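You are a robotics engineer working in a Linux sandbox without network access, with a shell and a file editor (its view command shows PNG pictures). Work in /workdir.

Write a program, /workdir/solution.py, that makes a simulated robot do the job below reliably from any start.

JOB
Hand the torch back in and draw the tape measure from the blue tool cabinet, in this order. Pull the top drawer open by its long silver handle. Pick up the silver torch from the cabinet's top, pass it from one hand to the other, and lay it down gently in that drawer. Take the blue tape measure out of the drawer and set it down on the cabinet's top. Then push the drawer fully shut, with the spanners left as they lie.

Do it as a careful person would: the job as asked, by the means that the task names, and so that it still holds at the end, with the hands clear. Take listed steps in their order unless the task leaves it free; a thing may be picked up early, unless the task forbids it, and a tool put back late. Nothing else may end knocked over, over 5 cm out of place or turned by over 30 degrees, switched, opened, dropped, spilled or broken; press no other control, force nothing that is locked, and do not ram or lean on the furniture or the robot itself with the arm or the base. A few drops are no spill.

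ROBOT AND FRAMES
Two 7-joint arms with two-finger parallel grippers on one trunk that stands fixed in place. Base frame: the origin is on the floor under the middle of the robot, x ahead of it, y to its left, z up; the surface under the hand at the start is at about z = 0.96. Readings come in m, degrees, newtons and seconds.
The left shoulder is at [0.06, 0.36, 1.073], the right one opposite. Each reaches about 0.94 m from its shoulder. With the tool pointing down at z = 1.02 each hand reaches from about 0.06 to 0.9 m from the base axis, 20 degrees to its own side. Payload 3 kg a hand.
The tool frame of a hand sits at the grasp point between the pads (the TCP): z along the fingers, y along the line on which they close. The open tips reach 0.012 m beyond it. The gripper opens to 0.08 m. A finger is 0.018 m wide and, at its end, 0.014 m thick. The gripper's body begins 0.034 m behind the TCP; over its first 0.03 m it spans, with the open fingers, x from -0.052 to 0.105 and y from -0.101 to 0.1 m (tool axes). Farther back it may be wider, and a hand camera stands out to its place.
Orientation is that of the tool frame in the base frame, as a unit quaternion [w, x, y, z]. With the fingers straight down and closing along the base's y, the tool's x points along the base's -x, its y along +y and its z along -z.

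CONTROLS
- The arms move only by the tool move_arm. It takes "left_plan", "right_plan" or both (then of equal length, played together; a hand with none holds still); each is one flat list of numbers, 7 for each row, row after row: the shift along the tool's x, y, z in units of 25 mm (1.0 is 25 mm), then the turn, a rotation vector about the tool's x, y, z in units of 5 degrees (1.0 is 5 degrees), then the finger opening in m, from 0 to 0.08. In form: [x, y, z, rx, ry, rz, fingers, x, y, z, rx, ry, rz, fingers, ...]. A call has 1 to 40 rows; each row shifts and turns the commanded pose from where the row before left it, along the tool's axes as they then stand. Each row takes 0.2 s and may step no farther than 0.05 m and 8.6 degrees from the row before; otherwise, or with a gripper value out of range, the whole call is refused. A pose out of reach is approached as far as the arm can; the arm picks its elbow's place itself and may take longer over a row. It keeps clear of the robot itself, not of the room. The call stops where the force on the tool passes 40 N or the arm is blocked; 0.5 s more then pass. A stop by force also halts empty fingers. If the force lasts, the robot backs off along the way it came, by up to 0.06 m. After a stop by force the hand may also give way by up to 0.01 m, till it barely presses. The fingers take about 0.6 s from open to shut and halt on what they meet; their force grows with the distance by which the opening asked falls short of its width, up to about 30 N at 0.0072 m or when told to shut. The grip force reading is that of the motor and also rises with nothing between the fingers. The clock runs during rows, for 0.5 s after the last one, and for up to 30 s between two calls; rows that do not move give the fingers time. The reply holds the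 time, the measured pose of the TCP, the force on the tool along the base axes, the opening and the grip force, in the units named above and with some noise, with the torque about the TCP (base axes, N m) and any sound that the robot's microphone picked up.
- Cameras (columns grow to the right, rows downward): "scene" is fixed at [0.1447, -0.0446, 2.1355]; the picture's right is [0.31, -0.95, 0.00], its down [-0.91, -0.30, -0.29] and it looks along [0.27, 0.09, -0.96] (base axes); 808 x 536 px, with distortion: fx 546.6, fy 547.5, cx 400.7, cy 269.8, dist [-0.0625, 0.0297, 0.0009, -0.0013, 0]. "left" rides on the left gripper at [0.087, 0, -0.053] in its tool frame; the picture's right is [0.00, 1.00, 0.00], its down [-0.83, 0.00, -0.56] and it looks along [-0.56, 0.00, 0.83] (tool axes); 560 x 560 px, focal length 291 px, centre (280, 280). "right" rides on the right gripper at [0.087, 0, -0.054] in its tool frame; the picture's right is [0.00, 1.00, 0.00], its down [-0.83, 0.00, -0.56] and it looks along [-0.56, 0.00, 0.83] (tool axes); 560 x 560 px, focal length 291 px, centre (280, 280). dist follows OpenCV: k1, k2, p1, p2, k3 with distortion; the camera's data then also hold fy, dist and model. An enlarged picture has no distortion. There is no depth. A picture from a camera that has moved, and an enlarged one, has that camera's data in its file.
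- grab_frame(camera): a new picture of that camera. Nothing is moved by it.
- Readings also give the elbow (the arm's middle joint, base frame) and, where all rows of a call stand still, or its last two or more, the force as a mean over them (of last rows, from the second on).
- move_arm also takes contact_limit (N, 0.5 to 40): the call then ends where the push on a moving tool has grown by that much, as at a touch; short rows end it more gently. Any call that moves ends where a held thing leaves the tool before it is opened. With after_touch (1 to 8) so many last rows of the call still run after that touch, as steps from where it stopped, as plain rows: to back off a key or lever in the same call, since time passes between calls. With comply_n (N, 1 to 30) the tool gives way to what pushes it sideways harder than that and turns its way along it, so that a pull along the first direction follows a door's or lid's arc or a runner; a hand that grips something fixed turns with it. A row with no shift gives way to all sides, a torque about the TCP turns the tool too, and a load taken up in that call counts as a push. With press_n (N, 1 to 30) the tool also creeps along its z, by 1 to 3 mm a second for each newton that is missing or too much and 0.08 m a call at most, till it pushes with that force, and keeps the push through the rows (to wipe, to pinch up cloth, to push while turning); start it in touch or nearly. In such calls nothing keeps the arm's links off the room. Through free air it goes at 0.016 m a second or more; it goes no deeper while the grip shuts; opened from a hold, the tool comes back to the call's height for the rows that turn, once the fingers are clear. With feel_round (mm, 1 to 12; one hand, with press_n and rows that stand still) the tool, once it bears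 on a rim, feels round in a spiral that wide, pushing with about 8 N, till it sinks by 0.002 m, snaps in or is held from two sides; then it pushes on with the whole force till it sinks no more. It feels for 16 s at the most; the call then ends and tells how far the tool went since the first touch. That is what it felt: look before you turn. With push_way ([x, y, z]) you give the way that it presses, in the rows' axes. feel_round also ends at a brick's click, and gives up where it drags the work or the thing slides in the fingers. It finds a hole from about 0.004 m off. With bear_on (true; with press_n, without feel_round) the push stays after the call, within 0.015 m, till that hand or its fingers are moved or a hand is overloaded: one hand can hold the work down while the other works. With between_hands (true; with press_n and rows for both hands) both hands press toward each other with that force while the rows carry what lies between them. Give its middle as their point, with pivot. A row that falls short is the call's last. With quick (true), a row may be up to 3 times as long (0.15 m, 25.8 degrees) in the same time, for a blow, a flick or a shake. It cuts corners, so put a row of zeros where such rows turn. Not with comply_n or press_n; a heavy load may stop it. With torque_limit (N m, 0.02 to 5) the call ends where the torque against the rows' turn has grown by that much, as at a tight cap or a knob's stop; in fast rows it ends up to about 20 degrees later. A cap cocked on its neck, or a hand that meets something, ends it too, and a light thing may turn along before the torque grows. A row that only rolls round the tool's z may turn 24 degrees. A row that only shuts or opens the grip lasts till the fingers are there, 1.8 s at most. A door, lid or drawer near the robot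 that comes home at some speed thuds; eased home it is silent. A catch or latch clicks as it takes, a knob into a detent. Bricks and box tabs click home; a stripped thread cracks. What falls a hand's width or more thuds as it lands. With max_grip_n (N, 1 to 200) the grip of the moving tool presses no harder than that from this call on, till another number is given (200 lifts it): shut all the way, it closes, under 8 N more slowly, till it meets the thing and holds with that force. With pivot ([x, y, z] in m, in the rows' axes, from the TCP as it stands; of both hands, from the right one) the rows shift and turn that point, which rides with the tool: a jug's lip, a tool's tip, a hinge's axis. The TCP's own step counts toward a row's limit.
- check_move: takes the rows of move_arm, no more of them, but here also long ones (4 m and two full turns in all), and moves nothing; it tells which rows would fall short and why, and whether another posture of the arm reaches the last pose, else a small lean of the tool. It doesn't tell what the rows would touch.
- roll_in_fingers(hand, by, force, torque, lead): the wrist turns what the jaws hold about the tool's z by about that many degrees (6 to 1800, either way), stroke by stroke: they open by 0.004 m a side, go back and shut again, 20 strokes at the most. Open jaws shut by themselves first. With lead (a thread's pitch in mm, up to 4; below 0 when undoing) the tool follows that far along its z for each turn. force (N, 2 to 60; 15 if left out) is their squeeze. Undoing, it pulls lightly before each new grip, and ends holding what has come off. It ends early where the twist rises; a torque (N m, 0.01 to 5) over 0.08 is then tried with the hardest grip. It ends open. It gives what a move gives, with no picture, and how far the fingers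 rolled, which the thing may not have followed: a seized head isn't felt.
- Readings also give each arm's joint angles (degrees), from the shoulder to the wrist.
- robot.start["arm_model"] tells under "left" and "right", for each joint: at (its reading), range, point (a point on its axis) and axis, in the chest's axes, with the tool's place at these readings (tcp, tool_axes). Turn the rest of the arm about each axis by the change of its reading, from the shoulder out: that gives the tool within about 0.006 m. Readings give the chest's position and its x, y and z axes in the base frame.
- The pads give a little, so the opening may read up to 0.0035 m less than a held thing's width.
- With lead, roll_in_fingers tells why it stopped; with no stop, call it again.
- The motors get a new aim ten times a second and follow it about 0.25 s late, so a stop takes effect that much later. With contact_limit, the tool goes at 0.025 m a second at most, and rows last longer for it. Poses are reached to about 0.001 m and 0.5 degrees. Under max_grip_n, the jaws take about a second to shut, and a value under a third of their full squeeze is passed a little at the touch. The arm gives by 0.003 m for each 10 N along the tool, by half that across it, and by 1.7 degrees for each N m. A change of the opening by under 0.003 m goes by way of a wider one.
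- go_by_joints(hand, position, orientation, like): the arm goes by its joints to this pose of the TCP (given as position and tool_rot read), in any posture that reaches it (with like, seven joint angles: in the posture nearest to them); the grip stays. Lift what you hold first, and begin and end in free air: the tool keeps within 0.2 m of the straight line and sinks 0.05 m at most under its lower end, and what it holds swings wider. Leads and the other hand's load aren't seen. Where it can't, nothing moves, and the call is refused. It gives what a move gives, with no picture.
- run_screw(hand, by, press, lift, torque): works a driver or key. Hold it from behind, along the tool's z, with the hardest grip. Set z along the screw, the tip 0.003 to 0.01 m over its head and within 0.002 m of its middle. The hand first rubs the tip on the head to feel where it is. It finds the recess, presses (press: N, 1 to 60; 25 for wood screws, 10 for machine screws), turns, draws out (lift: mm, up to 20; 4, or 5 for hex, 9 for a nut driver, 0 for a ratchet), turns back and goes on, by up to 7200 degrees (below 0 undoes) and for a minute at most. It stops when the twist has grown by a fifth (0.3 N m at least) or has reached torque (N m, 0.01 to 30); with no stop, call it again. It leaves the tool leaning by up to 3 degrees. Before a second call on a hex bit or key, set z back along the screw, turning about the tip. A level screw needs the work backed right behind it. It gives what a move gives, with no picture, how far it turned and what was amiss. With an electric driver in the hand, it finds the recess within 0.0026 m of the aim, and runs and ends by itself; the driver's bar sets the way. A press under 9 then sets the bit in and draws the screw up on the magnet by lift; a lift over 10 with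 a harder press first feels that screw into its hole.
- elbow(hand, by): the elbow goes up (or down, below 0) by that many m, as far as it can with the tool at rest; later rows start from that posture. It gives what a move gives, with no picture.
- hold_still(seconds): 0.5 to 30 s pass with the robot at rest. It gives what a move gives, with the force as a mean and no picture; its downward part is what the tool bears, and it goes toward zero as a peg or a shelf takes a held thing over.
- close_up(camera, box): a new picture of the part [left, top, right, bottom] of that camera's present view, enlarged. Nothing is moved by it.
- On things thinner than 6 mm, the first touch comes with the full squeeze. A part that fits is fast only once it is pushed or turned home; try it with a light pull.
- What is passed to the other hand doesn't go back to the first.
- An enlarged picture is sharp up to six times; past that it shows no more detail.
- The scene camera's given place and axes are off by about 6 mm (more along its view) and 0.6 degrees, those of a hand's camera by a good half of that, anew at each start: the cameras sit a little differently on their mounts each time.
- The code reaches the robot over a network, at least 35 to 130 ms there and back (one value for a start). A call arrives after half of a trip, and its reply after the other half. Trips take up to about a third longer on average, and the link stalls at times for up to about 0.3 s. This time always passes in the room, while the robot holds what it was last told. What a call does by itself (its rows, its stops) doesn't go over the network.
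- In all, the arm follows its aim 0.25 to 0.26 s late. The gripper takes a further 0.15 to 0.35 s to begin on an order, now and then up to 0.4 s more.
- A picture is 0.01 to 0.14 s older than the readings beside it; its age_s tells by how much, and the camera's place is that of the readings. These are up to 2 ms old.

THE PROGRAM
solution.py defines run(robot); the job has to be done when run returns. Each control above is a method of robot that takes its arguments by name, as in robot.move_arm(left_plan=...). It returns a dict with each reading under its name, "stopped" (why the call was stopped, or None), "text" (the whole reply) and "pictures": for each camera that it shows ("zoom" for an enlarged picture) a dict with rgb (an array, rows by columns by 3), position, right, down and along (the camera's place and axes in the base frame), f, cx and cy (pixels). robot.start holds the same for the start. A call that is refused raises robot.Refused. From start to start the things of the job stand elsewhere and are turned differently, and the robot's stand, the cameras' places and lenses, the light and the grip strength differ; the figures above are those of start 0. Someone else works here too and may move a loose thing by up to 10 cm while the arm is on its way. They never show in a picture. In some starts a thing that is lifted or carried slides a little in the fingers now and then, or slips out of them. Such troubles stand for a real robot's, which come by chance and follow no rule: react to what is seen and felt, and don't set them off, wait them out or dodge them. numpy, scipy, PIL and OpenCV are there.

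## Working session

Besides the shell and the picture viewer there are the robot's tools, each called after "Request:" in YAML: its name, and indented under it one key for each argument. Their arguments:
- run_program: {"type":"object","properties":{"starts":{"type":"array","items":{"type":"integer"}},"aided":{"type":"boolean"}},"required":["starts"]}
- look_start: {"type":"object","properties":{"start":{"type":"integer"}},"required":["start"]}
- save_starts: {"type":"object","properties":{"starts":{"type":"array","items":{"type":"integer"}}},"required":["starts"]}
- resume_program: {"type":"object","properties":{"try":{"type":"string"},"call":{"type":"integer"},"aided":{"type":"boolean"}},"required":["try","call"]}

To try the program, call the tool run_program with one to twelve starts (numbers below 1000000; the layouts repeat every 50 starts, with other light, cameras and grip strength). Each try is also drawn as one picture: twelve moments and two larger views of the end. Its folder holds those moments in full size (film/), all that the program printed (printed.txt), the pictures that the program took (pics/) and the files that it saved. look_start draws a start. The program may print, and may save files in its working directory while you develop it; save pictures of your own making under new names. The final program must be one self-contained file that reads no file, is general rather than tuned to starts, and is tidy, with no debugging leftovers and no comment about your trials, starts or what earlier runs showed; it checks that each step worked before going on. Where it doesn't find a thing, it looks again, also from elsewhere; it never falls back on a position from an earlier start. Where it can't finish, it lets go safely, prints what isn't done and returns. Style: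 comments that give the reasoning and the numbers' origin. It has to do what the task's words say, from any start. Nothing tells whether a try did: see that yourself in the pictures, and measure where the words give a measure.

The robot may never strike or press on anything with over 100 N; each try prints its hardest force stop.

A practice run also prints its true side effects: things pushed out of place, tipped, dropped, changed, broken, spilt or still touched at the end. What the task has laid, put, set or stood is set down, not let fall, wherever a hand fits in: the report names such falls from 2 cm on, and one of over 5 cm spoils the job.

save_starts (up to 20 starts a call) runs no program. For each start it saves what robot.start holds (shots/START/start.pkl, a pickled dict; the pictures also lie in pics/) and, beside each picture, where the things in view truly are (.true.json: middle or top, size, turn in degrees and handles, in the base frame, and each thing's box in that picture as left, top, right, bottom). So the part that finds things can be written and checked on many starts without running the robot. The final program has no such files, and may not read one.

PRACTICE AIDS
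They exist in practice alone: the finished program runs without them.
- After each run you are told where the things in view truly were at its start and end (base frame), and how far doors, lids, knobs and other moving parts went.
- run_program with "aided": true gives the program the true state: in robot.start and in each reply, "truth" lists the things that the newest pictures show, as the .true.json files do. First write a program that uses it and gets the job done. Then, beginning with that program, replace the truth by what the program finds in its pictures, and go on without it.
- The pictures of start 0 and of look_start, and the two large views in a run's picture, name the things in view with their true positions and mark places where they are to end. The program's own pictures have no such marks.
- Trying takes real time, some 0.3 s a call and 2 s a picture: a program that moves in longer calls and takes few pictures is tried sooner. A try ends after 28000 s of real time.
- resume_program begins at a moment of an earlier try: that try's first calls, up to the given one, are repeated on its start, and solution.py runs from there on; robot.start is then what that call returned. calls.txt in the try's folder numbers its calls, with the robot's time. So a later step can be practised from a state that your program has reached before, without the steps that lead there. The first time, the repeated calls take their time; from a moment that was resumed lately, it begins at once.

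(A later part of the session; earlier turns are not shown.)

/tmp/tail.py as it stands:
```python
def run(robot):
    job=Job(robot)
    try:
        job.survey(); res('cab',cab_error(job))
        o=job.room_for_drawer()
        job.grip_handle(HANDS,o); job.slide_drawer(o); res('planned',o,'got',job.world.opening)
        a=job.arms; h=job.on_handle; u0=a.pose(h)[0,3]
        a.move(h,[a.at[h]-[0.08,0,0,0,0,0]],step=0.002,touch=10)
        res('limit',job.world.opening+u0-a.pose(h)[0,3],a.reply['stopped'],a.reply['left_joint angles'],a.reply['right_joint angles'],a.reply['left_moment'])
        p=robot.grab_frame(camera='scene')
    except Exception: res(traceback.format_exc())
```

```bash
cd /workdir; sed -n 1,300p dev/src/p3_model.py
```

```text
# ---------------------------------------------------------------- the model of hands and room

# A stance is a hand's pose as six numbers: u, v, z, the lean of the fingers from straight
# down (a level rotation vector) and the yaw.  Paths are straight lines in these numbers,
# so that a yaw of over half a turn can be taken the way round that the wrist allows.
DOWN = turn(y=180)
INWARD, UP = np.eye(6)[[0, 2]]
WIDE = 0.08
# A hand camera's given place, and its right, down and along, in the tool's frame.
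CAMERA_AT = np.array([0.087, 0, -0.053])
CAMERA_AXES = np.array([[0, 1, 0], [-0.828, 0, -0.561], [-0.561, 0, 0.828]]).T
# The arms are mirror images of each other.
MIRROR = {"left": 1, "right": -1}


def pose_of(stance):
    u, v, z, lean_u, lean_v, yaw = np.moveaxis(np.asarray(stance, float), -1, 0)
    return shift(u, v, z) @ turn(lean_u, lean_v) @ turn(z=yaw) @ DOWN


def stance_of(pose, near_yaw=0.0):
    fingers = pose[..., :3, 2]
    lean = unit(np.cross([0, 0, -1], fingers)) * np.degrees(np.arccos(np.clip(-fingers[..., 2:], -1, 1)))
    yaw = heading((turn(-lean[..., 0], -lean[..., 1]) @ pose @ DOWN)[..., :3, 0])
    return np.concatenate([pose[..., :3, 3], lean[..., :2], (near_yaw + wrapped(yaw - near_yaw))[..., None]], -1)


def dense(path, step, twist):
    """The path with stances put in, so that no two are more than step and twist apart."""
    stances = [np.asarray(path[0], float)]
    for a, b in zip(path, path[1:]):
        change = np.asarray(b) - a
        turned = np.linalg.norm(change[3:5]) + abs(change[5])
        parts = int(np.ceil(max(np.linalg.norm(change[:3]) / step, turned / twist, 1e-3)))
        stances += [a + change * k / parts for k in range(1, parts + 1)]
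    return np.array(stances)


def hand_balls(hand, opening):
    """Balls (x, y, z, radius) that fill the gripper and the last link, in the tool's frame.

    The sizes are the gripper's given ones, filled in from its outline in the cameras.
    """
    finger = [(x, y, 0.008, 0.004) for x in (-0.005, 0.005) for y in (0.004, 0.010)]
    finger += [(x, 0.0075, z, 0.0075) for x in (-0.002, 0.002) for z in (0.003, -0.005)]
    finger += [(0, 0.011, -0.015, 0.011), (0, 0.014, -0.027, 0.012)]
    balls = [(x, side * (opening / 2 + y), z, r) for x, y, z, r in finger for side in (-1, 1)]
    balls += [(x, y, -0.046, 0.012) for x in (-0.008, 0.008) for y in np.linspace(-0.09, 0.09, 11)]
    balls += [(0, y, z, 0.022) for y in np.linspace(-0.081, 0.081, 7) for z in (-0.066, -0.088)]
    # The box on one side of the body, and the camera with its stalk on the other.
    balls += [(-0.039, y, z, 0.014) for y in (-0.006, 0.006) for z in (-0.054, -0.073)]
    balls += [(0.093, 0, -0.067, 0.021)] + [(x, 0, -0.108 + 0.436 * x, 0.007) for x in np.arange(0.025, 0.08, 0.009)]
    # The flange, the last link, and the knob on its side.
    balls += [(0, 0, -0.095, 0.033)] + [(0, 0, z, 0.047) for z in np.arange(-0.135, -0.26, -0.03)]
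    balls += [(-r, MIRROR[hand] * r, -0.131, 0.025) for r in (0.028, 0.046)]
    return np.array(balls)


# An upright prism in its own frame, with the corners of its outline rounded by radius.
Prism = namedtuple("Prism", "pose half radius", defaults=[0.0])


def block(u, v, z):
    low, high = np.array([u, v, z]).T
    return Prism(shift(*(low + high) / 2), (high - low) / 2)


def post(radius, low, high):
    return Prism(shift(z=(low + high) / 2), np.array([radius, radius, (high - low) / 2]), radius)


def moved(pose, prisms):
    return [prism._replace(pose=pose @ prism.pose) for prism in prisms]


def gap_to(prism, centres, radii):
    """The least distance of each set of balls from the prism; below 0 where they overlap."""
    pose = prism.pose.astype(np.float32)
    x, y, z = np.abs(pose[:3, :3].T @ (centres.reshape(-1, 3) - pose[:3, 3]).T)
    half_x, half_y, half_z = map(float, prism.half)
    x, y, z = x - (half_x - prism.radius), y - (half_y - prism.radius), z - half_z

    def corner(a, b):
        return np.sqrt(np.maximum(a, 0) ** 2 + np.maximum(b, 0) ** 2) + np.minimum(np.maximum(a, b), 0)

    return (corner(corner(x, y) - prism.radius, z).reshape(centres.shape[:-1]) - radii).min(-1)


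# What stands in a hand's way, in each thing's own frame, rounded up from its measured size.
SOLIDS = {
    "torch": moved(turn(y=90), [post(0.015, -0.0835, 0.03), post(0.022, 0.03, 0.0835)]),
    "tape": [Prism(turn(x=90), TAPE_HALF[[0, 2, 1]], 0.012)],
    "spanner": [Prism(np.eye(4), SPANNER_HALF, 0.012)],
    # Its body, its handle and lever, and its spout.
    "oil can": [post(0.04, 0, 0.115), block((-0.068, 0), (-0.012, 0.012), (0, 0.14)),
                block((-0.005, 0.125), (-0.012, 0.012), (0.12, 0.19))],
    # Wide enough for the handle on any side.
    "jug": [post(0.09, 0, 0.148)],
    # Fingers, body, camera and wrist, in the tool's frame.
    "hand": [block((-0.012, 0.012), (-0.066, 0.066), (-0.034, 0.012)),
             block((-0.025, 0.025), (-0.103, 0.103), (-0.11, -0.034)),
             block((-0.053, 0.114), (-0.021, 0.021), (-0.11, -0.04)), post(0.075, -0.27, -0.11)],
}
# The same for what a hand carries, as balls.
CARRIED_BALLS = {
    "torch": np.array([(s, 0, 0, np.interp(s, TORCH_STATIONS, TORCH_RADII)) for s in np.linspace(-0.073, 0.07, 12)]),
    "tape": lattice([-0.024, 0, 0.024], [-0.006, 0.006], [-0.0215, 0, 0.0215], [0.012]),
}

# A thing in a hand: its name, its pose in the tool's frame, the width it is held by, and
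# its pose at rest on the origin, the way up that it was found.
Load = namedtuple("Load", "name grip width rest")


def level_of(pose):
    """What a thing at this pose lies on."""
    return MAT_Z if pose[2, 3] > RAIL_Z else FLOOR_Z


def spot_under(load, tool):
    """The spot (u, v, heading) for load.rest that lies under the load as a hand at this pose holds it."""
    held = tool @ load.grip
    return np.r_[held[:2, 3], heading((held @ np.linalg.inv(load.rest))[:3, 0])]


class World:
    """Where everything is, and how near a hand at some stance comes to it."""

    def __init__(self, shoulders):
        self.shoulders = shoulders
        self.opening = 0.0
        self.things = {}        # name -> pose, of those that lie somewhere
        self.spanners = []

    def with_hand(self, pose, load):
        """A copy in which a hand at this pose and its load are among the things."""
        world = copy.copy(self)
        world.things = {**self.things, "hand": pose, **({load.name: pose @ load.grip} if load else {})}
        return world

    def slide_drawer(self, opening):
        step = shift(self.opening - opening)
        self.opening = opening
        self.spanners = [step @ pose for pose in self.spanners]
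        self.things = {name: step @ pose if pose[2, 3] < RAIL_Z else pose for name, pose in self.things.items()}

    def drawer_area(self, margin):
        return (DRAWER_FRONT - self.opening + margin, DRAWER_BACK - self.opening - margin,
                margin - DRAWER_HALF, DRAWER_HALF - margin)

    def screens(self):
        """What hides things in the drawer: the top, and the front panel with the handle."""
        return [(-0.003, DEPTH, RAIL_Z), (-0.003, DEPTH, RIM_Z),
                (HANDLE_U - self.opening, DRAWER_FRONT + 0.003 - self.opening, PANEL_Z)]

    def solids(self):
        """All prisms; the first is the cabinet's top and the second the drawer's floor.

        Below 0.835 the lower drawers with their handles count as one block.
        """
        width, inside, panel = (-HALF_WIDTH, HALF_WIDTH), (-DRAWER_HALF, DRAWER_HALF), DRAWER_HALF + 0.012
        rim = (MAT_Z - 0.01, RIM_Z)
        solids = [block((0, DEPTH), width, (RAIL_Z, MAT_Z)),
                  block((-self.opening, DRAWER_BACK - self.opening), inside, (0.835, FLOOR_Z)),
                  block((HANDLE_U, DEPTH), width, (0, 0.835)),
                  block((0, RIM_WIDTH), width, rim), block((DEPTH - RIM_WIDTH, DEPTH), width, rim)]
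        drawer = [block((0, DRAWER_FRONT), (-panel, panel), (0.835, PANEL_Z)),
                  block((HANDLE_U, 0), (-HANDLE_HALF, HANDLE_HALF), (PANEL_Z - HANDLE_THICK, PANEL_Z)),
                  block((DRAWER_BACK, DRAWER_BACK + 0.02), inside, (0.835, WALL_Z))]
        for side in (-1, 1):
            solids += [block((0, DEPTH), sorted((side * (HALF_WIDTH - RIM_WIDTH), side * HALF_WIDTH)), (0, RIM_Z))]
            drawer += [block((0, DRAWER_BACK), sorted((side * DRAWER_HALF, side * panel)), (0.835, WALL_Z))]
        solids += moved(shift(-self.opening), drawer)
        for name, pose in [*self.things.items(), *(("spanner", pose) for pose in self.spanners)]:
            solids += moved(pose, SOLIDS[name])
        return solids

    def wrist(self, hand, poses):
        """The wrist's centre, its direction from the tool's axis, and the elbow.

        The elbow is kept above the line from the shoulder to the wrist.  The lengths are
        those between the points of the robot's arm_model.
        """
        shoulder, axis = self.shoulders[hand], poses[..., :3, 2]
        centre = hub = poses[..., :3, 3] - 0.207 * axis
        for _ in range(3):
            span = np.linalg.norm(centre - shoulder, axis=-1, keepdims=True)
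            line = (centre - shoulder) / span
            along = np.clip((span ** 2 + 0.327 ** 2 - 0.393 ** 2) / (2 * span), -0.327, 0.327)
            elbow = shoulder + along * line + np.sqrt(0.327 ** 2 - along ** 2) * unit([0, 0, 1] - line[..., 2:] * line)
            back = unit(elbow - centre)
            offset = unit(back - (back * axis).sum(-1, keepdims=True) * axis)
            centre = hub + 0.088 * offset
        return centre, offset, elbow

    def roll(self, hand, poses):
        """The last joint's angle from the middle of its range, which ends at 164 each way."""
        offset = self.wrist(hand, poses)[1]
        angle = np.degrees(np.arctan2((offset * poses[..., :3, 1]).sum(-1), (offset * poses[..., :3, 0]).sum(-1)))
        return wrapped(angle + 45 * MIRROR[hand])

    def span(self, hand, poses):
        """How far the wrist is from the shoulder; 0.72 with the arm straight."""
        return np.linalg.norm(self.wrist(hand, poses)[0] - self.shoulders[hand], axis=-1)

    def strain(self, hand, poses):
        """A cost that grows from 0 to 1 and over as the arm nears the ends of its reach.

        It is 1 with the wrist 0.71 (stretched) or 0.22 (folded) from the shoulder, or at a roll of 160.
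        """
        span = self.span(hand, poses)
        return (np.maximum(0, (span - 0.66) / 0.05) ** 4 + np.maximum(0, (0.3 - span) / 0.08) ** 2
                + np.maximum(0, (np.abs(self.roll(hand, poses)) - 125) / 35) ** 2)

    def arm_balls(self, hand, poses, opening):
        """Centres and radii of balls for the hand, the wrist and the end of the forearm."""
        balls = hand_balls(hand, opening)
        centre, offset, elbow = self.wrist(hand, poses)
        back = unit(elbow - centre)
        # The forearm joins the wrist from one side.
        side = -MIRROR[hand] * np.cross(poses[..., :3, 2], offset)
        links = [centre - 0.044 * offset, centre, centre + 0.075 * side, centre + 0.07 * side + 0.08 * back,
                 centre + 0.03 * side + 0.18 * back]
        return (np.concatenate([placed(poses, balls[:, :3]), np.stack(links, -2)], -2),
                np.r_[balls[:, 3], [0.06] * len(links)])

    def ball_gaps(self, centres, radii):
        """The gap to each solid, as the last axis.  Solids far from all the balls count as 0.05 away."""
        centres, radii = centres.astype(np.float32), radii.astype(np.float32)
        flat = centres.reshape(-1, len(radii), 3)
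        low, high = (flat.min(0) - radii[:, None]).min(0), (flat.max(0) + radii[:, None]).max(0)
        solids = self.solids()
        gaps = np.full(centres.shape[:-2] + (len(solids),), 0.05)
        for i, prism in enumerate(solids):
            extent = np.abs(prism.pose[:3, :3]) @ prism.half + 0.05
            if np.all(prism.pose[:3, 3] + extent > low) and np.all(prism.pose[:3, 3] - extent < high):
                gaps[..., i] = gap_to(prism, centres, radii)
        return gaps

    def load_gaps(self, name, poses):
        balls = CARRIED_BALLS[name]
        return self.ball_gaps(placed(poses, balls[:, :3]), balls[:, 3])

    def gaps(self, hand, poses, opening, load=None):
        """The arm's gap to each solid, and after these the load's."""
        gaps = self.ball_gaps(*self.arm_balls(hand, poses, opening))
        return np.concatenate([gaps, self.load_gaps(load.name, poses @ load.grip)], -1) if load else gaps


# The cameras place things to about 2 mm, and the arm gets to within 1 mm.
LEAST_GAP = 0.003


def crowding(gaps, margin=0.015):
    """A cost for being nearer than margin to solids; steep under LEAST_GAP."""
    return (np.maximum(0, 1 - gaps / margin) ** 2 + 3 * np.maximum(0, 1 - gaps / (LEAST_GAP + 0.001))).sum(-1)


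class Passage:
    """Judges paths of one hand, with its fingers this far apart and this load, from a stance on."""

    def __init__(self, world, hand, stance, opening, load):
        self.world, self.hand, self.outfit = world, hand, (opening, load)
        self.outset = world.gaps(hand, pose_of(stance), opening, load)
        # What is touched at the outset, as the ground under a load, only must not be come nearer to.
        self.leeway = np.maximum(0, LEAST_GAP + 0.001 - self.outset)

    def gaps(self, poses):
        return self.world.gaps(self.hand, poses, *self.outfit) + self.leeway

    def least_gap(self, path, step):
        return self.gaps(pose_of(dense(path, step, 450 * step))).min()

    def cost(self, paths, margin):
        """For a stack of paths: their crowding, the arm's strain and their length."""
        steps = np.diff(paths, axis=1)
        poses = pose_of(paths[:, :-1, None] + np.linspace(0.125, 1, 8)[:, None] * steps[:, :, None])
        trouble = crowding(self.gaps(poses), margin) + self.world.strain(self.hand, poses)
        return (trouble.max((1, 2)) + trouble.mean((1, 2)) + 1.5 * np.linalg.norm(steps[..., :3], axis=-1).sum(1)
                + np.linalg.norm(steps[..., 3:], axis=-1).sum(1) / 100)


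def way_out(world, hand, stance, opening, load=None):
    """A path from a stance among things up to free air, or None."""
    passage = Passage(world, hand, stance, opening, load)
    # High enough for a torch that has sagged by 25 degrees in the fingers to clear the rim.
    top = max(stance[2] + 0.07, RIM_Z + 0.09)

    def paths(rows):
        first = stance + rows[:, :6]
        second = first + rows[:, 6:]
        return np.stack([0 * first + stance, first, second, second + np.maximum(0, top - second[:, 2:3]) * UP], 1)

    def cost(rows):
        return passage.cost(paths(rows), 0.015)

    # Straight up, back along the fingers, and level towards the robot as from under the top.
    back = -pose_of(stance)[:3, 2]
    guesses = np.array([[*first, 0, 0, 0, *second, 0, 0, 0] for first, second in (
        ((0, 0, 0.02), (0, 0, 0.03)), (0.03 * back, 0.04 * back), ((-0.05, 0, 0.002), (-0.09, 0, 0.02)))])
```

```bash
cd /workdir; sed -n 300,577p dev/src/p3_model.py
```

```text
        ((0, 0, 0.02), (0, 0, 0.03)), (0.03 * back, 0.04 * back), ((-0.05, 0, 0.002), (-0.09, 0, 0.02)))])
    guesses = guesses[np.argsort(cost(guesses))]
    if passage.least_gap(paths(guesses)[0], 0.006) >= np.clip(passage.outset.min() - 0.0005, LEAST_GAP, 0.01):
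        return paths(guesses)[0]
    for guess in guesses:
        row, _ = search(cost, guess, [0.015, 0.015, 0.008, 4, 4, 5, 0.025, 0.025, 0.015, 5, 5, 8], rounds=14, count=64)
        if passage.least_gap(paths(row[None])[0], 0.006) >= LEAST_GAP:
            return paths(row[None])[0]
    return None


def free_routes(world, hand, start, goal, opening, load=None):
    """Clear paths through free air, the plainest and lowest first: what is carried low can't fall far."""
    passage = Passage(world, hand, start, opening, load)
    at_ends = passage.gaps(pose_of([start, goal])).min() - 0.001
    if at_ends < LEAST_GAP - 0.001:
        return

    def overhead(end, rise, corner):
        """Up, over and down; over means straight, or round either corner of the rectangle between the two."""
        level = 0 if rise is None else min(1.33, max(start[2], end[2]) + rise)
        a, b = (stance + max(0, level - stance[2]) * UP for stance in (start, end))
        return np.array([start, a, a + (b - a) * [*corner, 0.5, 0.5, 0.5, 0.5], b, end])

    def by_the_front(end, sideways, rise):
        """Out to the drawer, where nothing tall stands, turning there, and in again."""
        a, b = (stance + [min(0, -0.08 - stance[0]), sideways * (stance[0] > 0), rise, 0, 0, 0]
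                for stance in (start, end))
        return np.array([start, a, (a + b) / 2, b, end])

    def bent(path, rows):
        return path + np.pad(rows.reshape(-1, 3, 6), ((0, 0), (1, 1), (0, 0)))

    def usable(path, step, gap):
        # Only what is surely too far is left out here; the robot's own check decides the rest.
        return (world.span(hand, pose_of(dense(path, 0.05, 20))).max() < 0.73
                and passage.least_gap(path, step) >= min(gap, at_ends))

    def winding(end):
        roll = world.roll(hand, pose_of(dense([start, end], 0.05, 10)))
        # A jump in the roll means that the last joint would have to pass its stop.
        return np.abs(np.diff(roll)).max() > 90, abs(end[5] - start[5])

    corners = (0.5, 0.5), (0, 1), (1, 0)
    turned = wrapped(goal[5] - start[5])
    either_way = turned, turned - np.copysign(360, turned)
    ends = [np.r_[goal[:5], start[5] + angle] for angle in either_way if abs(angle) < 340]
    for end in sorted(ends, key=winding):
        paths = [overhead(end, rise, corner) for rise in (None, 0, 0.04) for corner in corners]
        paths += [by_the_front(end, sideways, rise) for rise in (0, 0.05) for sideways in (0, 0.1, -0.1)]
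        paths += [overhead(end, rise, corner) for rise in (0.1, 0.17, 0.25) for corner in corners]
        yield from islice((path for path in paths if usable(path, 0.018, 0.025)), 1)
        # Between tall things, or with the arm stretched or folded, the corners have to be searched for.
        for guess in (paths[np.argmin(passage.cost(np.array(paths), 0.035))], overhead(end, 0.05, corners[0])):
            row, _ = search(lambda rows: passage.cost(bent(guess, rows), 0.035), np.zeros(18),
                            [0.05, 0.05, 0.04, 5, 5, 12] * 3, count=64)
            if usable(bent(guess, row)[0], 0.01, 0.012):
                yield bent(guess, row)[0]


def looking(eye, target, down):
    """The stance that puts the hand's camera at eye, with target just above the fingers in its picture."""
    sight = unit(np.subtract(target, eye))
    right = unit(np.cross(down, sight))
    camera = np.eye(4)
    camera[:3, :3], camera[:3, 3] = np.column_stack([right, np.cross(sight, right), sight]), eye
    in_tool = shift(*CAMERA_AT)
    in_tool[:3, :3] = CAMERA_AXES
    # The fingers begin 14 degrees under the picture's middle.
    return stance_of(camera @ turn(x=-12) @ np.linalg.inv(in_tool))


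# ---------------------------------------------------------------- grasps and places

# The middle of the pads lies this far beyond the TCP.
PAD = shift(z=0.0035)
# Where the torch is held: by the head, or by the barrel well clear of its switch.  They are
# far enough apart for two hands.  Station, width, and the turn that puts the camera outward.
HEAD, BARREL = (0.058, 0.044, 180), (-0.025, 0.030, 0)

# A way to take a thing.  At frame's origin the pads close along its y, from above if nothing
# is changed.  face: how far along x and z they may be shifted before they are off the thing.
# slack: the shift along x and z, the pitch, roll and skew that each cost 1.
Pinch = namedtuple("Pinch", "frame width face slack")
# A pinch as a hand can make it.  firm: it is near enough the middle to carry the thing by.
Grasp = namedtuple("Grasp", "cost hand stance opening load firm")


def pinches(name, pose):
    if name == "torch":
        return [Pinch(pose @ shift(station) @ turn(z=camera), width, (0.015, 0.01), (0.005, 0.004, 30, 30, 3))
                for station, width, camera in (HEAD, BARREL)]
    # The tape measure can be taken across either of its level axes, best by its two broad faces.
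    return [Pinch(flat_pose([*pose[:2, 3], heading(pose[:3, axis]) + flip], pose[2, 3]), 2 * TAPE_HALF[axis],
                  (0.036, 0.031) if axis == 1 else (0.019, 0.017), (0.02, 0.02, 70, 10, 20))
            for axis in range(3) if abs(pose[2, axis]) < 0.5 for flip in (-90, 90)]


def pinching(pinch, rows):
    along, up, pitch, roll, skew = np.moveaxis(rows, -1, 0)
    return (pinch.frame @ shift(along, 0, up) @ turn(z=skew) @ turn(x=roll) @ turn(y=pitch)
            @ DOWN @ np.linalg.inv(PAD))


def off_middle(pinch, rows):
    """How far the pads are along and up the face, as shares of it.  A skew takes one of them further."""
    along = np.abs(rows[..., 0]) + pinch.width / 2 * np.abs(np.sin(np.radians(rows[..., 4])))
    return along / pinch.face[0], rows[..., 1] / pinch.face[1]


def grasps(world, hand, name):
    """The best grasps of each kind that leave the hand clear of everything."""
    pose, found = world.things[name], []
    rest = shift(*-pose[:2, 3], -level_of(pose)) @ pose
    for pinch in pinches(name, pose):
        # From above; and near or under the cabinet's top also from the front, with the camera uppermost.
        seeds = [(0, 0, 0, 0, 0)]
        if pose[2, 3] < RAIL_Z and pose[0, 3] > -0.06 and pinch.frame[0, 0] < -0.2:
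            seeds += [(0.5 * pinch.face[0], 0.003, 50, 0, 0), (0.8 * pinch.face[0], 0.003, 72, 0, 0)]
        spread = 0.7 * np.minimum(pinch.slack, (0.012, 0.008, 15, 10, 12))
        # Wide jaws forgive more, narrow ones fit in more places.
        for opening, handicap in {min(WIDE, pinch.width + 0.016): 0.3, min(WIDE, pinch.width + 0.036): 0}.items():
            def cost(rows):
                poses, off = pinching(pinch, rows), np.hypot(*off_middle(pinch, rows))
                return (crowding(world.gaps(hand, poses, opening)) + world.strain(hand, poses)
                        + ((rows / pinch.slack) ** 2).sum(1) + 25 * np.maximum(0, off - 0.9))

            for seed in seeds:
                row, value = search(cost, seed, spread, rounds=18, count=56)
                tool = pinching(pinch, row)
                # The hand comes in under a force limit, so where there is no other way it may all but graze things.
                if world.gaps(hand, tool, opening).min() >= 0.001 and np.hypot(*off_middle(pinch, row)) < 1:
                    # As the jaws shut they turn the thing square to the pads.
                    load = Load(name, np.linalg.inv(pinching(pinch, row * [1, 1, 1, 0, 0])) @ pose, pinch.width, rest)
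                    firm = off_middle(pinch, row)[0] < 0.65 and abs(row[4]) < 20
                    found.append(Grasp(value + handicap + (0 if firm else 2) + (pinch.width > 0.06), hand,
                                       stance_of(tool), opening, load, firm))
    return found


def shunt(world, hand, stance, load):
    """A path that draws the load over the drawer's floor towards the open, or None if it can't gain 0.015."""
    passage = Passage(world, hand, stance, load.width, load)
    middle = (pose_of(stance) @ load.grip)[:3, 3]

    def paths(rows):
        step = shift(middle[0] + rows[:, 0], middle[1] + rows[:, 1]) @ turn(z=rows[:, 2]) @ shift(*-middle[:2])
        end = stance_of(step @ pose_of(stance), stance[5])
        return np.stack([0 * end + stance, 0 * end + stance + 0.002 * UP, end + 0.002 * UP, end], 1)

    def cost(rows):
        # From above it can be taken once it is 0.08 clear of the top and of the drawer's sides.
        u, v = (middle[:2] + rows[:, :2]).T
        to_go = np.abs(u + 0.08) + np.maximum(0, np.abs(v) - DRAWER_HALF + 0.08)
        return passage.cost(paths(rows), 0.008) + to_go / 0.04

    row, _ = search(cost, [-0.03, 0, 0], [0.025, 0.02, 8], count=48)
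    path = paths(row[None])[0]
    return path if np.hypot(*row[:2]) > 0.015 and passage.least_gap(path, 0.006) >= 0.002 else None


def release_opening(load):
    return min(WIDE, load.width + 0.02)


def places(world, hand, load, area, resting, seeds, spread, wish):
    """(stance, pose of the thing) for setting the load down within the area, the best first.

    resting turns rows of parameters into poses of the thing; wish is a cost for those poses.
    """
    def gaps(things):
        own = world.load_gaps(load.name, things)
        # What it is to rest on has to be under it.
        spots = things[:, :2, 3]
        own[..., 0 if things[0, 2, 3] > RAIL_Z else 1] = np.minimum(spots - area[::2], area[1::2] - spots).min(1)
        return np.minimum(own, world.gaps(hand, things @ np.linalg.inv(load.grip), release_opening(load)))

    def cost(rows):
        things = resting(rows)
        return crowding(gaps(things), 0.025) + world.strain(hand, things @ np.linalg.inv(load.grip)) + wish(things)

    seeds = np.array(seeds, float)
    fits = sorted((search(cost, seed, spread, count=48) for seed in seeds[np.argsort(cost(seeds))[:8]]),
                  key=lambda fit: fit[1])
    things = resting(np.array([row for row, _ in fits]))
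    return [(stance_of(thing @ np.linalg.inv(load.grip)), thing)
            for thing, gap in zip(things, gaps(things).min(1)) if gap >= LEAST_GAP]


def torch_places(world, hand, load):
    """In the open part of the drawer, out of the way to the tape measure, and lengthwise so that it won't roll."""
    tape = world.things.get("tape")

    def resting(rows):
        return lying_torch(rows[:, :3], FLOOR_Z) @ turn(x=rows[:, 3])

    def wish(things):
        under_top = things[:, 0, 3] + 0.0835 * np.abs(things[:, 0, 0]) + 0.03
        cost = 2 * things[:, 1, 0] ** 2 + np.maximum(0, under_top) / 0.03
        if tape is not None:
            apart = things[:, :2, 3] - tape[:2, 3]
            cost += 2 * np.exp(-(apart[:, 1] / 0.12) ** 2) + 2 * np.exp(-(apart ** 2).sum(1) / 0.15 ** 2)
        return cost

    seeds = lattice(np.linspace(0.09 - world.opening, 0, 4), np.arange(-0.24, 0.25, 0.04), [0, 180], [0])
    return places(world, hand, load, world.drawer_area(0), resting, seeds, [0.015, 0.015, 5, 6], wish)


def top_places(world, hand, load, tool):
    """Near the middle of the top, and turned little from how the hand at this pose holds it."""
    def resting(rows):
        # Only the torch lies the same when it is rolled.
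        return flat_pose(rows[:, :3], MAT_Z) @ load.rest @ turn(x=rows[:, 3] * (load.name == "torch"))

    def wish(things):
        turned = wrapped(heading((things @ np.linalg.inv(load.rest))[:, :3, 0]) - now) / 180
        return (((things[:, :2, 3] - (0.4 * DEPTH, 0)) / (0.1, 0.15)) ** 2).sum(1) + turned ** 2

    now = spot_under(load, tool)[2]
    seeds = lattice(np.linspace(0.07, DEPTH - 0.07, 4), np.linspace(-0.22, 0.22, 12), now + np.arange(0, 360, 45), [0])
    return places(world, hand, load, TOP_AREA, resting, seeds, [0.015, 0.015, 12, 15], wish)


def free_part(load):
    """The part of a held torch that the other hand can take."""
    held_at = np.linalg.inv(load.grip)[0, 3]
    apart = HEAD[0] - BARREL[0]
    if held_at > 0.02:
        return (min(BARREL[0], held_at - apart), *BARREL[1:])
    return (np.clip(held_at + apart, HEAD[0], 0.072), *HEAD[1:])


def taking_over(torch, part, roll, pitch):
    """The pose of a hand that takes this part of a torch, rolled round it from its upper side."""
    station, _, camera = part
    return torch @ shift(station) @ turn(x=roll) @ turn(z=camera) @ turn(y=pitch) @ DOWN @ np.linalg.inv(PAD)


def torch_held_by(part, pitch=0):
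    return Load("torch", np.linalg.inv(taking_over(np.eye(4), part, 0, pitch)), part[1], lying_torch([0, 0, 0], 0))


def meetings(world, giver, load, part):
    """(giver's stance, taker's roll, taker's pitch) for passing the torch, the best first.

    Each hand leans in from its own side, about a quarter turn from the other.  They meet
    low over the mat, where a torch that slips has not far to fall.
    """
    taker = OTHER[giver]
    balls = hand_balls(giver, WIDE), hand_balls(taker, WIDE)

    def poses(rows):
        torch = shift(*rows[:, :3].T) @ turn(z=rows[:, 3]) @ turn(y=rows[:, 4]) @ turn(x=rows[:, 5])
        return torch @ np.linalg.inv(load.grip), taking_over(torch, part, rows[:, 6], rows[:, 7])

    def cost(rows):
        giving, taking = poses(rows)
        a, b = (placed(pose, each[:, :3]).astype(np.float32) for pose, each in zip((giving, taking), balls))
        apart = np.linalg.norm(a[:, :, None] - b[:, None], axis=-1) - balls[0][:, 3:] - balls[1][:, 3]
        total = crowding(apart.min((1, 2))[:, None], 0.02) + crowding(world.gaps(giver, giving, WIDE, load), 0.03)
        for hand, pose in ((giver, giving), (taker, taking)):
            away = pose @ shift(z=-0.09)
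            total += world.strain(hand, pose) + world.strain(hand, away) + crowding(world.gaps(hand, away, WIDE), 0.03)
        total += crowding(world.gaps(taker, taking, WIDE), 0.03)
        past_middle = np.maximum(0, np.abs(rows[:, :2] - (DEPTH / 2, 0)) - (0.08, 0.15)) / 0.06
        return (total + (past_middle ** 2).sum(1) + (rows[:, 2] - MAT_Z) / 0.05 + (rows[:, 4] / 20) ** 2
                + ((np.abs(rows[:, 6]) - 85) / 15) ** 2 + (rows[:, 7] / 15) ** 2)

    towards = heading(np.array([DEPTH / 2, 0, 0]) - (world.shoulders["left"] + world.shoulders["right"]) / 2)
    fits = []
    for ahead in (1, -1):
        for swing in (-25, 0, 25):
            lean = 45 * MIRROR[giver] * ahead
            seed = [0.17, 0.08, MAT_Z + 0.1, towards + swing + 90 * (1 - ahead), 0, -lean, 2 * lean, 0]
            fits.append(search(cost, seed, [0.04, 0.05, 0.01, 8, 4, 6, 4, 4], rounds=10, count=40))
    return [(stance_of(poses(row[None])[0][0]), row[6], row[7]) for row, _ in sorted(fits, key=lambda fit: fit[1])]
```

```bash
cd /workdir; cat dev/hooks.py | head -130; cat dev/tail.py; cat dev/sm
```

```text
# ======== DEV HOOKS ========
import pickle, time, traceback, copy
np.set_printoptions(precision=3, suppress=True, linewidth=200)
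DEV = {'n': 0, 'truth': {}, 't0': time.time(), 'job': None}
def log(*a):
    with open('log.txt', 'a') as f: print(*a, file=f)
def res(*a):
    log('RES', *a)
    with open('res.txt', 'a') as f: print(*a, file=f)
def true_spot(name):
    t = DEV['truth'].get(name)
    if t is None: return None
    F = DEV['job'].arms.from_base
    return np.r_[placed(F, [t['centre']])[0], wrapped(t.get('yaw', 0) + heading(F[:3, 0])), t.get('tilt', 0)]
class Spy:
    def __init__(s, r):
        s.r, s.start, s.Refused = r, r.start, r.Refused; s.calls = 0; s.note(r.start)
    def note(s, rep):
        DEV['last'] = rep.get('truth')
        for t in rep.get('truth') or []: DEV['truth'][t['name']] = t
    def __getattr__(s, k):
        def call(**kw):
            try: rep = getattr(s.r, k)(**kw)
            except s.Refused as e: log('  REFUSED', k, str(e)[:150]); raise
            s.calls += 1; s.note(rep)
            if k == 'check_move':
                if 'every row' not in rep['text']: log('  #%d check' % s.calls, list(kw)[0][:1], rep['text'].split('(', 1)[-1][:150])
            elif k in ('move_arm', 'elbow', 'go_by_joints'):
                h = kw.get('hand') or ('left' if 'left_plan' in kw else 'right'); j = DEV['job']; kw.setdefault(h + '_plan', [])
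                if j and j.world:
                    e = placed(j.arms.from_base, [rep['left_elbow']])[0]; DEV['wall'] = min(DEV.get('wall', 9), (1.16 + .72 * e[0] - e[1]) / 1.232)
                w, x, y, z = rep[h + '_tool_rot']; P = shift(*rep[h + '_position']); P[:3, :3] = Rotation.from_quat([x, y, z, w]).as_matrix()
                st = stance_of(j.arms.from_base @ P) if j else 0
                log('#%d t%.0f %s %s' % (s.calls, rep['time_s'], h[0].upper(), 'n%d' % (len(kw[h + '_plan']) // 7) if k == 'move_arm' else k[:5]), st[:3], st[3:].round(), 'w%.4f' % rep[h + '_gripper_width'], 'F', rep[h + '_ft_force'],
                    'q', np.round(rep[h + '_joint angles']).astype(int), 'T%s' % kw['contact_limit'] if 'contact_limit' in kw else '', (rep['stopped'] or '')[:130], 'SHORT' if 'out of reach' in rep['text'] else '',
                    [l for l in rep['text'].split('\n') if 'sound' in l or 'heard' in l][:1] or '')
                if j and j.arms.load[h] and rep.get('truth'):
                    ld = j.arms.load[h]; t = [t for t in rep['truth'] if t['name'].startswith(ld.name)]
                    if t:
                        e = (placed(np.linalg.inv(P), [t[0]['centre']])[0] - ld.grip[:3, 3]) * 1000
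                        log('     inhand', e.round(1), 'yaw', round(wrapped(t[0].get('yaw', 0) - heading((P @ ld.grip)[:3, 0])), 1), 'tilt', t[0].get('tilt'), 'M', rep[h + '_moment'], 'pics', list(rep.get('pictures') or []))
            return rep
        return call
_view = Job.view
def _spy_view(self, hand, **kw):
    v = _view(self, hand, **kw); DEV['n'] += 1
    d = dict(picture={k: x for k, x in v.lens.items()}, frame=self.arms.from_base, mount=self.arms.mount[hand], screens=v.screens, hand=hand, opening=self.world.opening,
             blank=np.packbits(np.isnan(v.layers['light'])), truth=DEV.get('last'), pose={h: self.arms.pose(h) for h in HANDS}, load={h: tuple(l) if l else None for h, l in self.arms.load.items()},
             where=[f.name for f in traceback.extract_stack()[-8:-1]])
    pickle.dump(d, open('v%02d.pkl' % DEV['n'], 'wb')); log('  view v%02d' % DEV['n'], hand, 'zoom' if kw else '', d['where'][-3:])
    return v
Job.view = _spy_view
def _wrap_find(name):
    f = globals()[name]
    def g(*a, **k):
        t = time.time(); out = f(*a, **k)
        if name == 'find_spanners': log('  ', name, [np.r_[p[:2, 3], heading(p[:3, 0])] for p in out], '%.1fs' % (time.time() - t))
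        else:
            tn = {'find_torch': 'torch', 'find_tape': 'tape measure', 'find_oil_can': 'oil can', 'find_jug': 'measuring jug'}[name]
            log('  ', name, np.r_[out[0][:3, 3], heading(out[0][:3, 0])], 'q%.2f' % out[1], 'true', true_spot(tn), '%.1fs' % (time.time() - t))
        return out
    globals()[name] = g
for _n in ('find_torch', 'find_tape', 'find_oil_can', 'find_jug', 'find_spanners'): _wrap_find(_n)
FIND.update(torch=find_torch, tape=find_tape)
_init = Job.__init__
def _spy_init(self, robot):
    _init(self, Spy(robot)); DEV['job'] = self
Job.__init__ = _spy_init
def cab_error(job):
    t = DEV['truth'].get('tool cabinet top')
    if t:
        D = job.arms.from_base @ flat_pose([*t['top'][:2], t['yaw'] + 90], 0) @ shift(-0.23)
        return np.r_[D[:2, 3] * 1000, heading(D[:3, 0])].round(2)
def _trace(cls, name):
    f = getattr(cls, name)
    def g(self, *a, **k):
        log('>>', name, [x for x in a if isinstance(x, (str, tuple)) and len(str(x)) < 30], 'wall %.0f' % (time.time() - DEV['t0']))
        out = f(self, *a, **k)
        if name == 'reach_for' and out: log('<< grasp', out[0].hand, 'cost %.2f' % out[0].cost, out[0].stance, 'open %.3f' % out[0].opening, 'w', out[0].load.width, 'firm', out[0].firm)
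        if name == 'look_again':
            p = self.world.things.get(a[1]); log('<< now', None if p is None else np.r_[p[:3, 3], heading(p[:3, 0])], 'true', true_spot({'tape': 'tape measure'}.get(a[1], a[1])))
        if name == 'measure_torch':
            p = self.arms.pose(a[0]) @ self.arms.load[a[0]].grip; log('<< slid', out, np.r_[p[:3, 3], heading(p[:3, 0]), np.degrees(np.arcsin(p[2, 0]))], 'true', true_spot('torch'))
        return out
    setattr(cls, name, g)
for _n in ('open_drawer', 'look_in_drawer', 'hand_in_torch', 'draw_tape', 'shut_drawer', 'look_for', 'reach_for', 'look_again', 'measure_torch', 'set_down', 'pass_torch', 'after_drop', 'leave'): _trace(Job, _n)
_note = Job.note
def _spy_note(self, name, pose, q):
    log('   note', name, 'q%.2f' % q); return _note(self, name, pose, q)
Job.note = _spy_note
def save_state(job, name):
    a = job.arms; st = a.robot.start
    d = dict(arms={k: (x if k != 'load' else {h: tuple(l) if l else None for h, l in x.items()}) for k, x in a.__dict__.items() if k not in ('robot', 'reply')},
             world=job.world.__dict__, job={k: x for k, x in job.__dict__.items() if k not in ('arms', 'world')}, call=a.robot.calls,
             start={k: (x if k != 'pictures' else {c: {kk: (vv if kk != 'rgb' else np.zeros((len(vv), 1))) for kk, vv in p.items()} for c, p in x.items()}) for k, x in st.items()})
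    pickle.dump(d, open('state_%s.pkl' % name, 'wb')); log('  state', name, 'call', a.robot.calls)
def resumed(robot, path):
    d = pickle.load(open(path, 'rb')); job = Job.__new__(Job); a = job.arms = Arms.__new__(Arms); a.__dict__.update(d['arms'])
    a.load = {h: Load(*l) if l else None for h, l in a.load.items()}
    a.robot = Spy(robot); a.reply = robot.hold_still(seconds=0.5); a.robot.start = d['start']
    job.world = World.__new__(World); job.world.__dict__.update(d['world']); job.__dict__.update(d['job']); DEV['job'] = job
    return job
def _saving(name):
    f = getattr(Job, name)
    def g(self, *a, **k):
        save_state(self, name); return f(self, *a, **k)
    setattr(Job, name, g)
for _n in ('look_in_drawer', 'hand_in_torch', 'draw_tape', 'shut_drawer'): _saving(_n)

_lid = Job.look_in_drawer
def _spy_lid(self, hand):
    _lid(self, hand); t = true_spot('tape measure'); o = self.world.opening; p = self.world.things.get('tape')
    res('open %.3f' % o, 'tape true', None if t is None else 'depth %.3f lat %.3f yaw %.0f' % (t[0], t[1], t[3]), 'err', None if p is None or t is None else ((p[:2, 3] - t[:2]) * 1000).round(), 'spanners', len(self.world.spanners))
Job.look_in_drawer = _spy_lid
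_print = print
def print(*a, **k):
    if k: _print(*a, **k)
    else: res('PRINT', *a)
_run = run
def run(robot):
    try: _run(robot); res('END')
    except Exception: res(traceback.format_exc()[-900:])
    try: res('cab', cab_error(DEV['job']), 'elbow-wall %.2f' % DEV.get('wall', 9), 'wall %.0f' % (time.time() - DEV['t0']))
    except Exception: pass
#!/usr/bin/env python3
# sm RUN: notable lines of each try of that run
import sys,glob,re
import numpy as np
for d in sorted(glob.glob('/workdir/runs/%03d_*'%int(sys.argv[1])),key=lambda d:int(d.split('start')[1])):
    print('==',d.split('/')[-1]); last=np.zeros(3); prev=''; slipped=after=0; tb=[]; call=''
    for l in open(d+'/log.txt'):
        l=re.sub(' +',' ',l.strip()).replace('[ ','[').replace(' ]',']')
        if l.startswith('#') and 'check' not in l: call=l.split()[0]; slipped='left the tool' in l
        if l.startswith('inhand'):
            e=np.array(re.findall(r'[-\d.]+',l.split(']')[0]),float)
            if np.linalg.norm(e-last)>9 and not slipped: print('  ',call,l[:48])
            last=e
        elif l.startswith('find_jug') or l.startswith('find_oil'):
            n=np.array(re.findall(r'-?\d+\.?\d*',l),float)
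            if len(n)>9 and np.hypot(*(n[:2]-n[5:7]))>.035 or n[4]<.3: print('  ',l[:110])
        elif l.startswith('>> reach_for'): last=np.zeros(3)
        elif 'left the tool' in l and l.startswith('#'): print('  ',call,'SLIP',l.split()[2],l[l.index('['):l.index(']')+1])
        elif 'slipped out' in l or l.startswith('<< slid False') or l=='RES END': pass
        elif 'stopped' in l and not ('T3' in l and 'as much as was asked' in l) or 'SHORT' in l and 'elbow' not in l or 'thud' in l:
            print('  ',re.sub(r' q \[.*?\]','',re.sub(r'stopped in row (\d+) \(\w+ hand\)',r'STOP\1',l).replace('the force on the tool changed by as much as was asked','touch').split('; the comm')[0])[:150])
        elif l.startswith('>> look_for') and not slipped and not after or l.startswith('<< slid') or l.startswith('REFUSED'): print('  ',call,l[:130])
        elif l.startswith('RES cab'):
            w=float(l.split('wall')[1].split()[0]); e=np.array(re.findall(r'[-\d.]+',l.split(']')[0]),float)
            if w<.15 or abs(e[:2]).max()>3: print('  ',l[4:])
        elif l.startswith('RES') and not l.startswith('RES Trace'): print('  ',l[4:170].replace('tape true ','').replace(' spanners 3',''))
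        elif re.match(r'\S*(Error|Stuck|Dropped|Refused)\b',l): print('  !!',prev[:80],l[:150])
        if l.startswith('>> after_drop'): after=1
        if l.startswith('>> reach_for'): after=0
        if l.startswith('File'): prev=l.split(',',1)[1]
```

```bash
cd /workdir; cat dev/src/p1_geometry.py; ls runs/046_start47446
```

```text
"""Put the torch into the tool cabinet's top drawer and take the tape measure out.

The cabinet and the things on and in it are found by fitting their known shapes to
the pictures.  Grasps and paths are then searched against a model of the hands and
of all that was found, checked for reach, and carried out with the last stretch
under a force limit.

All places are in the cabinet's frame: the origin lies on the floor under the middle
of its front face, u runs into it, v to the left and z up.  Lengths are in metres and
angles in degrees.  A pose is a 4 x 4 matrix; most functions also take a stack of them.
"""
import copy
from collections import namedtuple
from itertools import islice

import cv2
import numpy as np
from scipy.spatial.transform import Rotation

HANDS = ("left", "right")
OTHER = {"left": "right", "right": "left"}
RANDOM = np.random.default_rng(0)

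# The cabinet's make, as measured on it by triangulation and touch.
DEPTH, HALF_WIDTH = 0.46, 0.34      # the top, over its rim
MAT_Z, RIM_Z, RIM_WIDTH = 0.96, 0.968, 0.01
RAIL_Z = 0.93                       # underside of the rail above the top drawer
FLOOR_Z, WALL_Z, PANEL_Z = 0.852, 0.912, 0.928      # drawer: floor, walls, front panel
DRAWER_FRONT, DRAWER_BACK, DRAWER_HALF = 0.02, 0.422, 0.30      # its inside when shut
HANDLE_U, HANDLE_Z, HANDLE_HALF, HANDLE_THICK = -0.032, 0.916, 0.288, 0.024
TOP_AREA = (0.02, DEPTH - 0.02, 0.02 - HALF_WIDTH, HALF_WIDTH - 0.02)      # where a thing's middle can lie
TRAVEL = 0.375                      # of the drawer's runners

# The torch: x runs along it from its middle to its head.  Radii at these stations.
TORCH_STATIONS = (-0.0835, 0.023, 0.042, 0.0835)
TORCH_RADII = (0.015, 0.015, 0.022, 0.022)
# The tape measure: x points to its hook, y along the reel's axis and z up when it stands
# on its foot.  Half of its length, thickness and height, and its outline in x and z.
TAPE_HALF = np.array([0.036, 0.018, 0.033])
TAPE_OUTLINE = [(-0.032, -0.033), (0.032, -0.033), (0.035, -0.03), (0.035, -0.005), (0.029, 0.016), (0.022, 0.026),
                (0.012, 0.031), (0.002, 0.032), (-0.01, 0.03), (-0.022, 0.023), (-0.031, 0.011), (-0.035, -0.005),
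                (-0.035, -0.03)]
SPANNER_HALF = np.array([0.087, 0.015, 0.0045])


# ---------------------------------------------------------------- geometry

def unit(v):
    return v / (np.linalg.norm(v, axis=-1, keepdims=True) + 1e-12)


def triples(x, y, z):
    return np.stack(np.broadcast_arrays(x, y, z), -1).astype(float)


def shift(x=0.0, y=0.0, z=0.0):
    step = triples(x, y, z)
    pose = np.tile(np.eye(4), step.shape[:-1] + (1, 1))
    pose[..., :3, 3] = step
    return pose


def turn(x=0.0, y=0.0, z=0.0):
    """The turn by the rotation vector (x, y, z)."""
    vector = triples(x, y, z)
    pose = np.tile(np.eye(4), vector.shape[:-1] + (1, 1))
    matrix = Rotation.from_rotvec(vector.reshape(-1, 3), degrees=True).as_matrix()
    pose[..., :3, :3] = matrix.reshape(vector.shape[:-1] + (3, 3))
    return pose


def turn_of(pose):
    return Rotation.from_matrix(pose[..., :3, :3]).as_rotvec(degrees=True)


def placed(pose, points):
    """Points given in a frame of this pose, in the frame round it."""
    return np.asarray(points) @ np.swapaxes(pose[..., :3, :3], -1, -2) + pose[..., None, :3, 3]


def flat_pose(spot, z):
    """The pose at height z for spot = (u, v, heading)."""
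    spot = np.asarray(spot, float)
    return shift(spot[..., 0], spot[..., 1], z) @ turn(z=spot[..., 2])


def heading(vector):
    return np.degrees(np.arctan2(vector[..., 1], vector[..., 0]))


def wrapped(angle):
    return (angle + 180) % 360 - 180


def lattice(*axes):
    return np.stack(np.meshgrid(*axes, indexing="ij"), -1).reshape(-1, len(axes))


def search(cost, centre, spread, rounds=12, count=80):
    """Minimise cost (rows of parameters -> numbers) by the cross-entropy method.

    It needs no gradients, and neither picture scores nor clearances have useful ones.
    """
    best = centre = np.array(centre, float)
    spread = np.array(spread, float)
    for _ in range(rounds):
        rows = centre + spread * RANDOM.standard_normal((count, len(centre)))
        rows[0], rows[1] = best, centre
        costs = cost(rows)
        elite = rows[np.argsort(costs)[:count // 8]]
        best, centre = elite[0], elite.mean(0)
        spread = 0.3 * spread + 0.7 * elite.std(0)
    return best, costs.min()


def best_fits(score, grid, spread, tries=6):
    """(parameters, score) of the best places of a grid, each polished; the best first.

    spread is about the grid's step.  Neighbours of a place already taken are passed
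    over, so that the tries go to different peaks.
    """
    scores = np.concatenate([score(grid[i:i + 4000]) for i in range(0, len(grid), 4000)])
    fits = []
    for _ in range(tries):
        seed = grid[np.argmax(scores)]
        scores[np.all(np.abs(grid - seed) <= 2.5 * np.array(spread), axis=1)] = -np.inf
        row, cost = search(lambda rows: -score(rows), seed, spread)
        fits.append((row, -cost))
    return sorted(fits, key=lambda fit: -fit[1])


calls.txt
film
film.png
log.txt
pics
printed.txt
res.txt
solution.py
state_draw_tape.pkl
state_hand_in_torch.pkl
state_look_in_drawer.pkl
v01.pkl
v02.pkl
v03.pkl
v04.pkl
v05.pkl
v06.pkl
v07.pkl
v08.pkl
v09.pkl
v10.pkl
v11.pkl
v12.pkl
v13.pkl
v14.pkl
v15.pkl
v16.pkl
v17.pkl
v18.pkl
v19.pkl
v20.pkl
v21.pkl
v22.pkl
v23.pkl
v24.pkl
v25.pkl
v26.pkl
v27.pkl
v28.pkl
v29.pkl
v30.pkl
v31.pkl
v32.pkl
v33.pkl
v34.pkl
v35.pkl
v36.pkl
v37.pkl
v38.pkl
```

```bash
cd /workdir; grep -h "elbow" runs/04[3-6]*/log.txt | grep -v RES | wc -l; grep "elbow" runs/04[3-6]*/log.txt | grep SHORT | sed 's/ \+/ /g' | cut -c1-190 | head -30; grep -m3 elbow runs/046_start47446/calls.txt; grep -n "forearm\|blocked" runs/04[0-6]*/log.txt | sed 's/ \+/ /g' | cut -c1-260
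```

```text
101
runs/043_start252/log.txt:#40 t78 R elbow [-0.087 -0.151 1.021] [ 0. -31. 0.] w0.0798 F [-1.0, 0.8, -0.3] q [ -4 -66 56 174 54 39 2] SHORT 
runs/043_start256/log.txt:#48 t113 R elbow [-0.278 -0.528 1.288] [ 0. -1. -18.] w0.0797 F [-0.1, 0.8, -1.0] q [-160 43 147 117 -22 99 8] SHORT 
runs/043_start256/log.txt:#50 t115 R elbow [-0.286 -0.557 1.3 ] [ 0. -0. -19.] w0.0797 F [0.5, 0.8, -1.2] q [-162 41 145 113 -22 101 4] SHORT 
runs/044_start262/log.txt:#87 t169 R elbow [-0.15 -0.255 1.181] [-0. -3. -4.] w0.0804 F [-0.5, 0.0, -0.8] q [ 163 45 -147 136 22 82 9] SHORT 
runs/044_start268/log.txt:#49 t113 R elbow [-0.113 -0.548 1.29 ] [ -0. -1. -13.] w0.0799 F [0.1, 0.0, -1.0] q [-158 42 148 117 -21 99 7] SHORT 
runs/044_start285/log.txt:#49 t112 R elbow [-0.111 -0.552 1.29 ] [ 0. -1. -13.] w0.0799 F [-0.7, 0.2, 0.6] q [-163 41 150 118 -19 98 4] SHORT 
runs/044_start285/log.txt:#97 t207 L elbow [-0.042 0.126 1.056] [ -8. -62. 177.] w0.0718 F [-0.2, -0.1, 0.5] q [ -19 -25 71 166 46 -31 -174] SHORT 
runs/046_start44779/log.txt:#50 t122 R elbow [-0.158 -0.551 1.288] [ -0. -1. -13.] w0.0798 F [-0.3, 0.1, 0.1] q [-164 40 151 118 -18 97 4] SHORT 
runs/046_start47446/log.txt:#127 t238 R elbow [-0.167 0.058 1.229] [-2. -1. -2.] w0.0797 F [-0.2, -0.9, -0.8] q [ 163 25 -124 108 18 87 37] SHORT 
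runs/046_start47446/log.txt:#129 t240 R elbow [-0.238 0.112 1.2 ] [-4. -1. -4.] w0.0797 F [0.4, -0.6, 0.8] q [ 162 30 -116 109 23 88 45] SHORT 
runs/046_start47446/log.txt:#133 t248 R elbow [-0.238 -0.111 1.199] [ 4. -1. 4.] w0.0797 F [0.7, -0.6, -0.3] q [ 163 60 -146 138 33 95 2] SHORT 
runs/046_start47446/log.txt:#137 t257 R elbow [-0.089 -0.149 1.018] [ 0. -30. 0.] w0.0797 F [0.8, -0.9, -0.2] q [ 160 38 -124 161 42 20 0] SHORT 
runs/046_start47446/log.txt:#147 t290 L elbow [-0.075 -0.157 1.06 ] [-42. -52. 169.] w0.0722 F [0.0, -0.1, 0.1] q [ -81 -27 138 126 23 -30 -147] SHORT 
runs/046_start47446/log.txt:#178 t358 L elbow [-0.047 -0.199 1.058] [-40. -53. 174.] w0.0722 F [0.3, 0.1, 0.5] q [ -83 -36 138 114 27 -23 -143] SHORT 
33 69.2 s elbow
118 220.0 s elbow
127 237.8 s elbow
runs/046_start47446/log.txt:240:#183 t366 L n11 [-0.025 -0.202 0.931] [-40. -53. 175.] w0.0722 F [-0.5, -0.4, 0.4] q [ -88 -55 138 109 15 -32 -120] T6 stopped in row 8 (left hand): the arm was blocked (forearm on something outside); the commanded pose is now t
```

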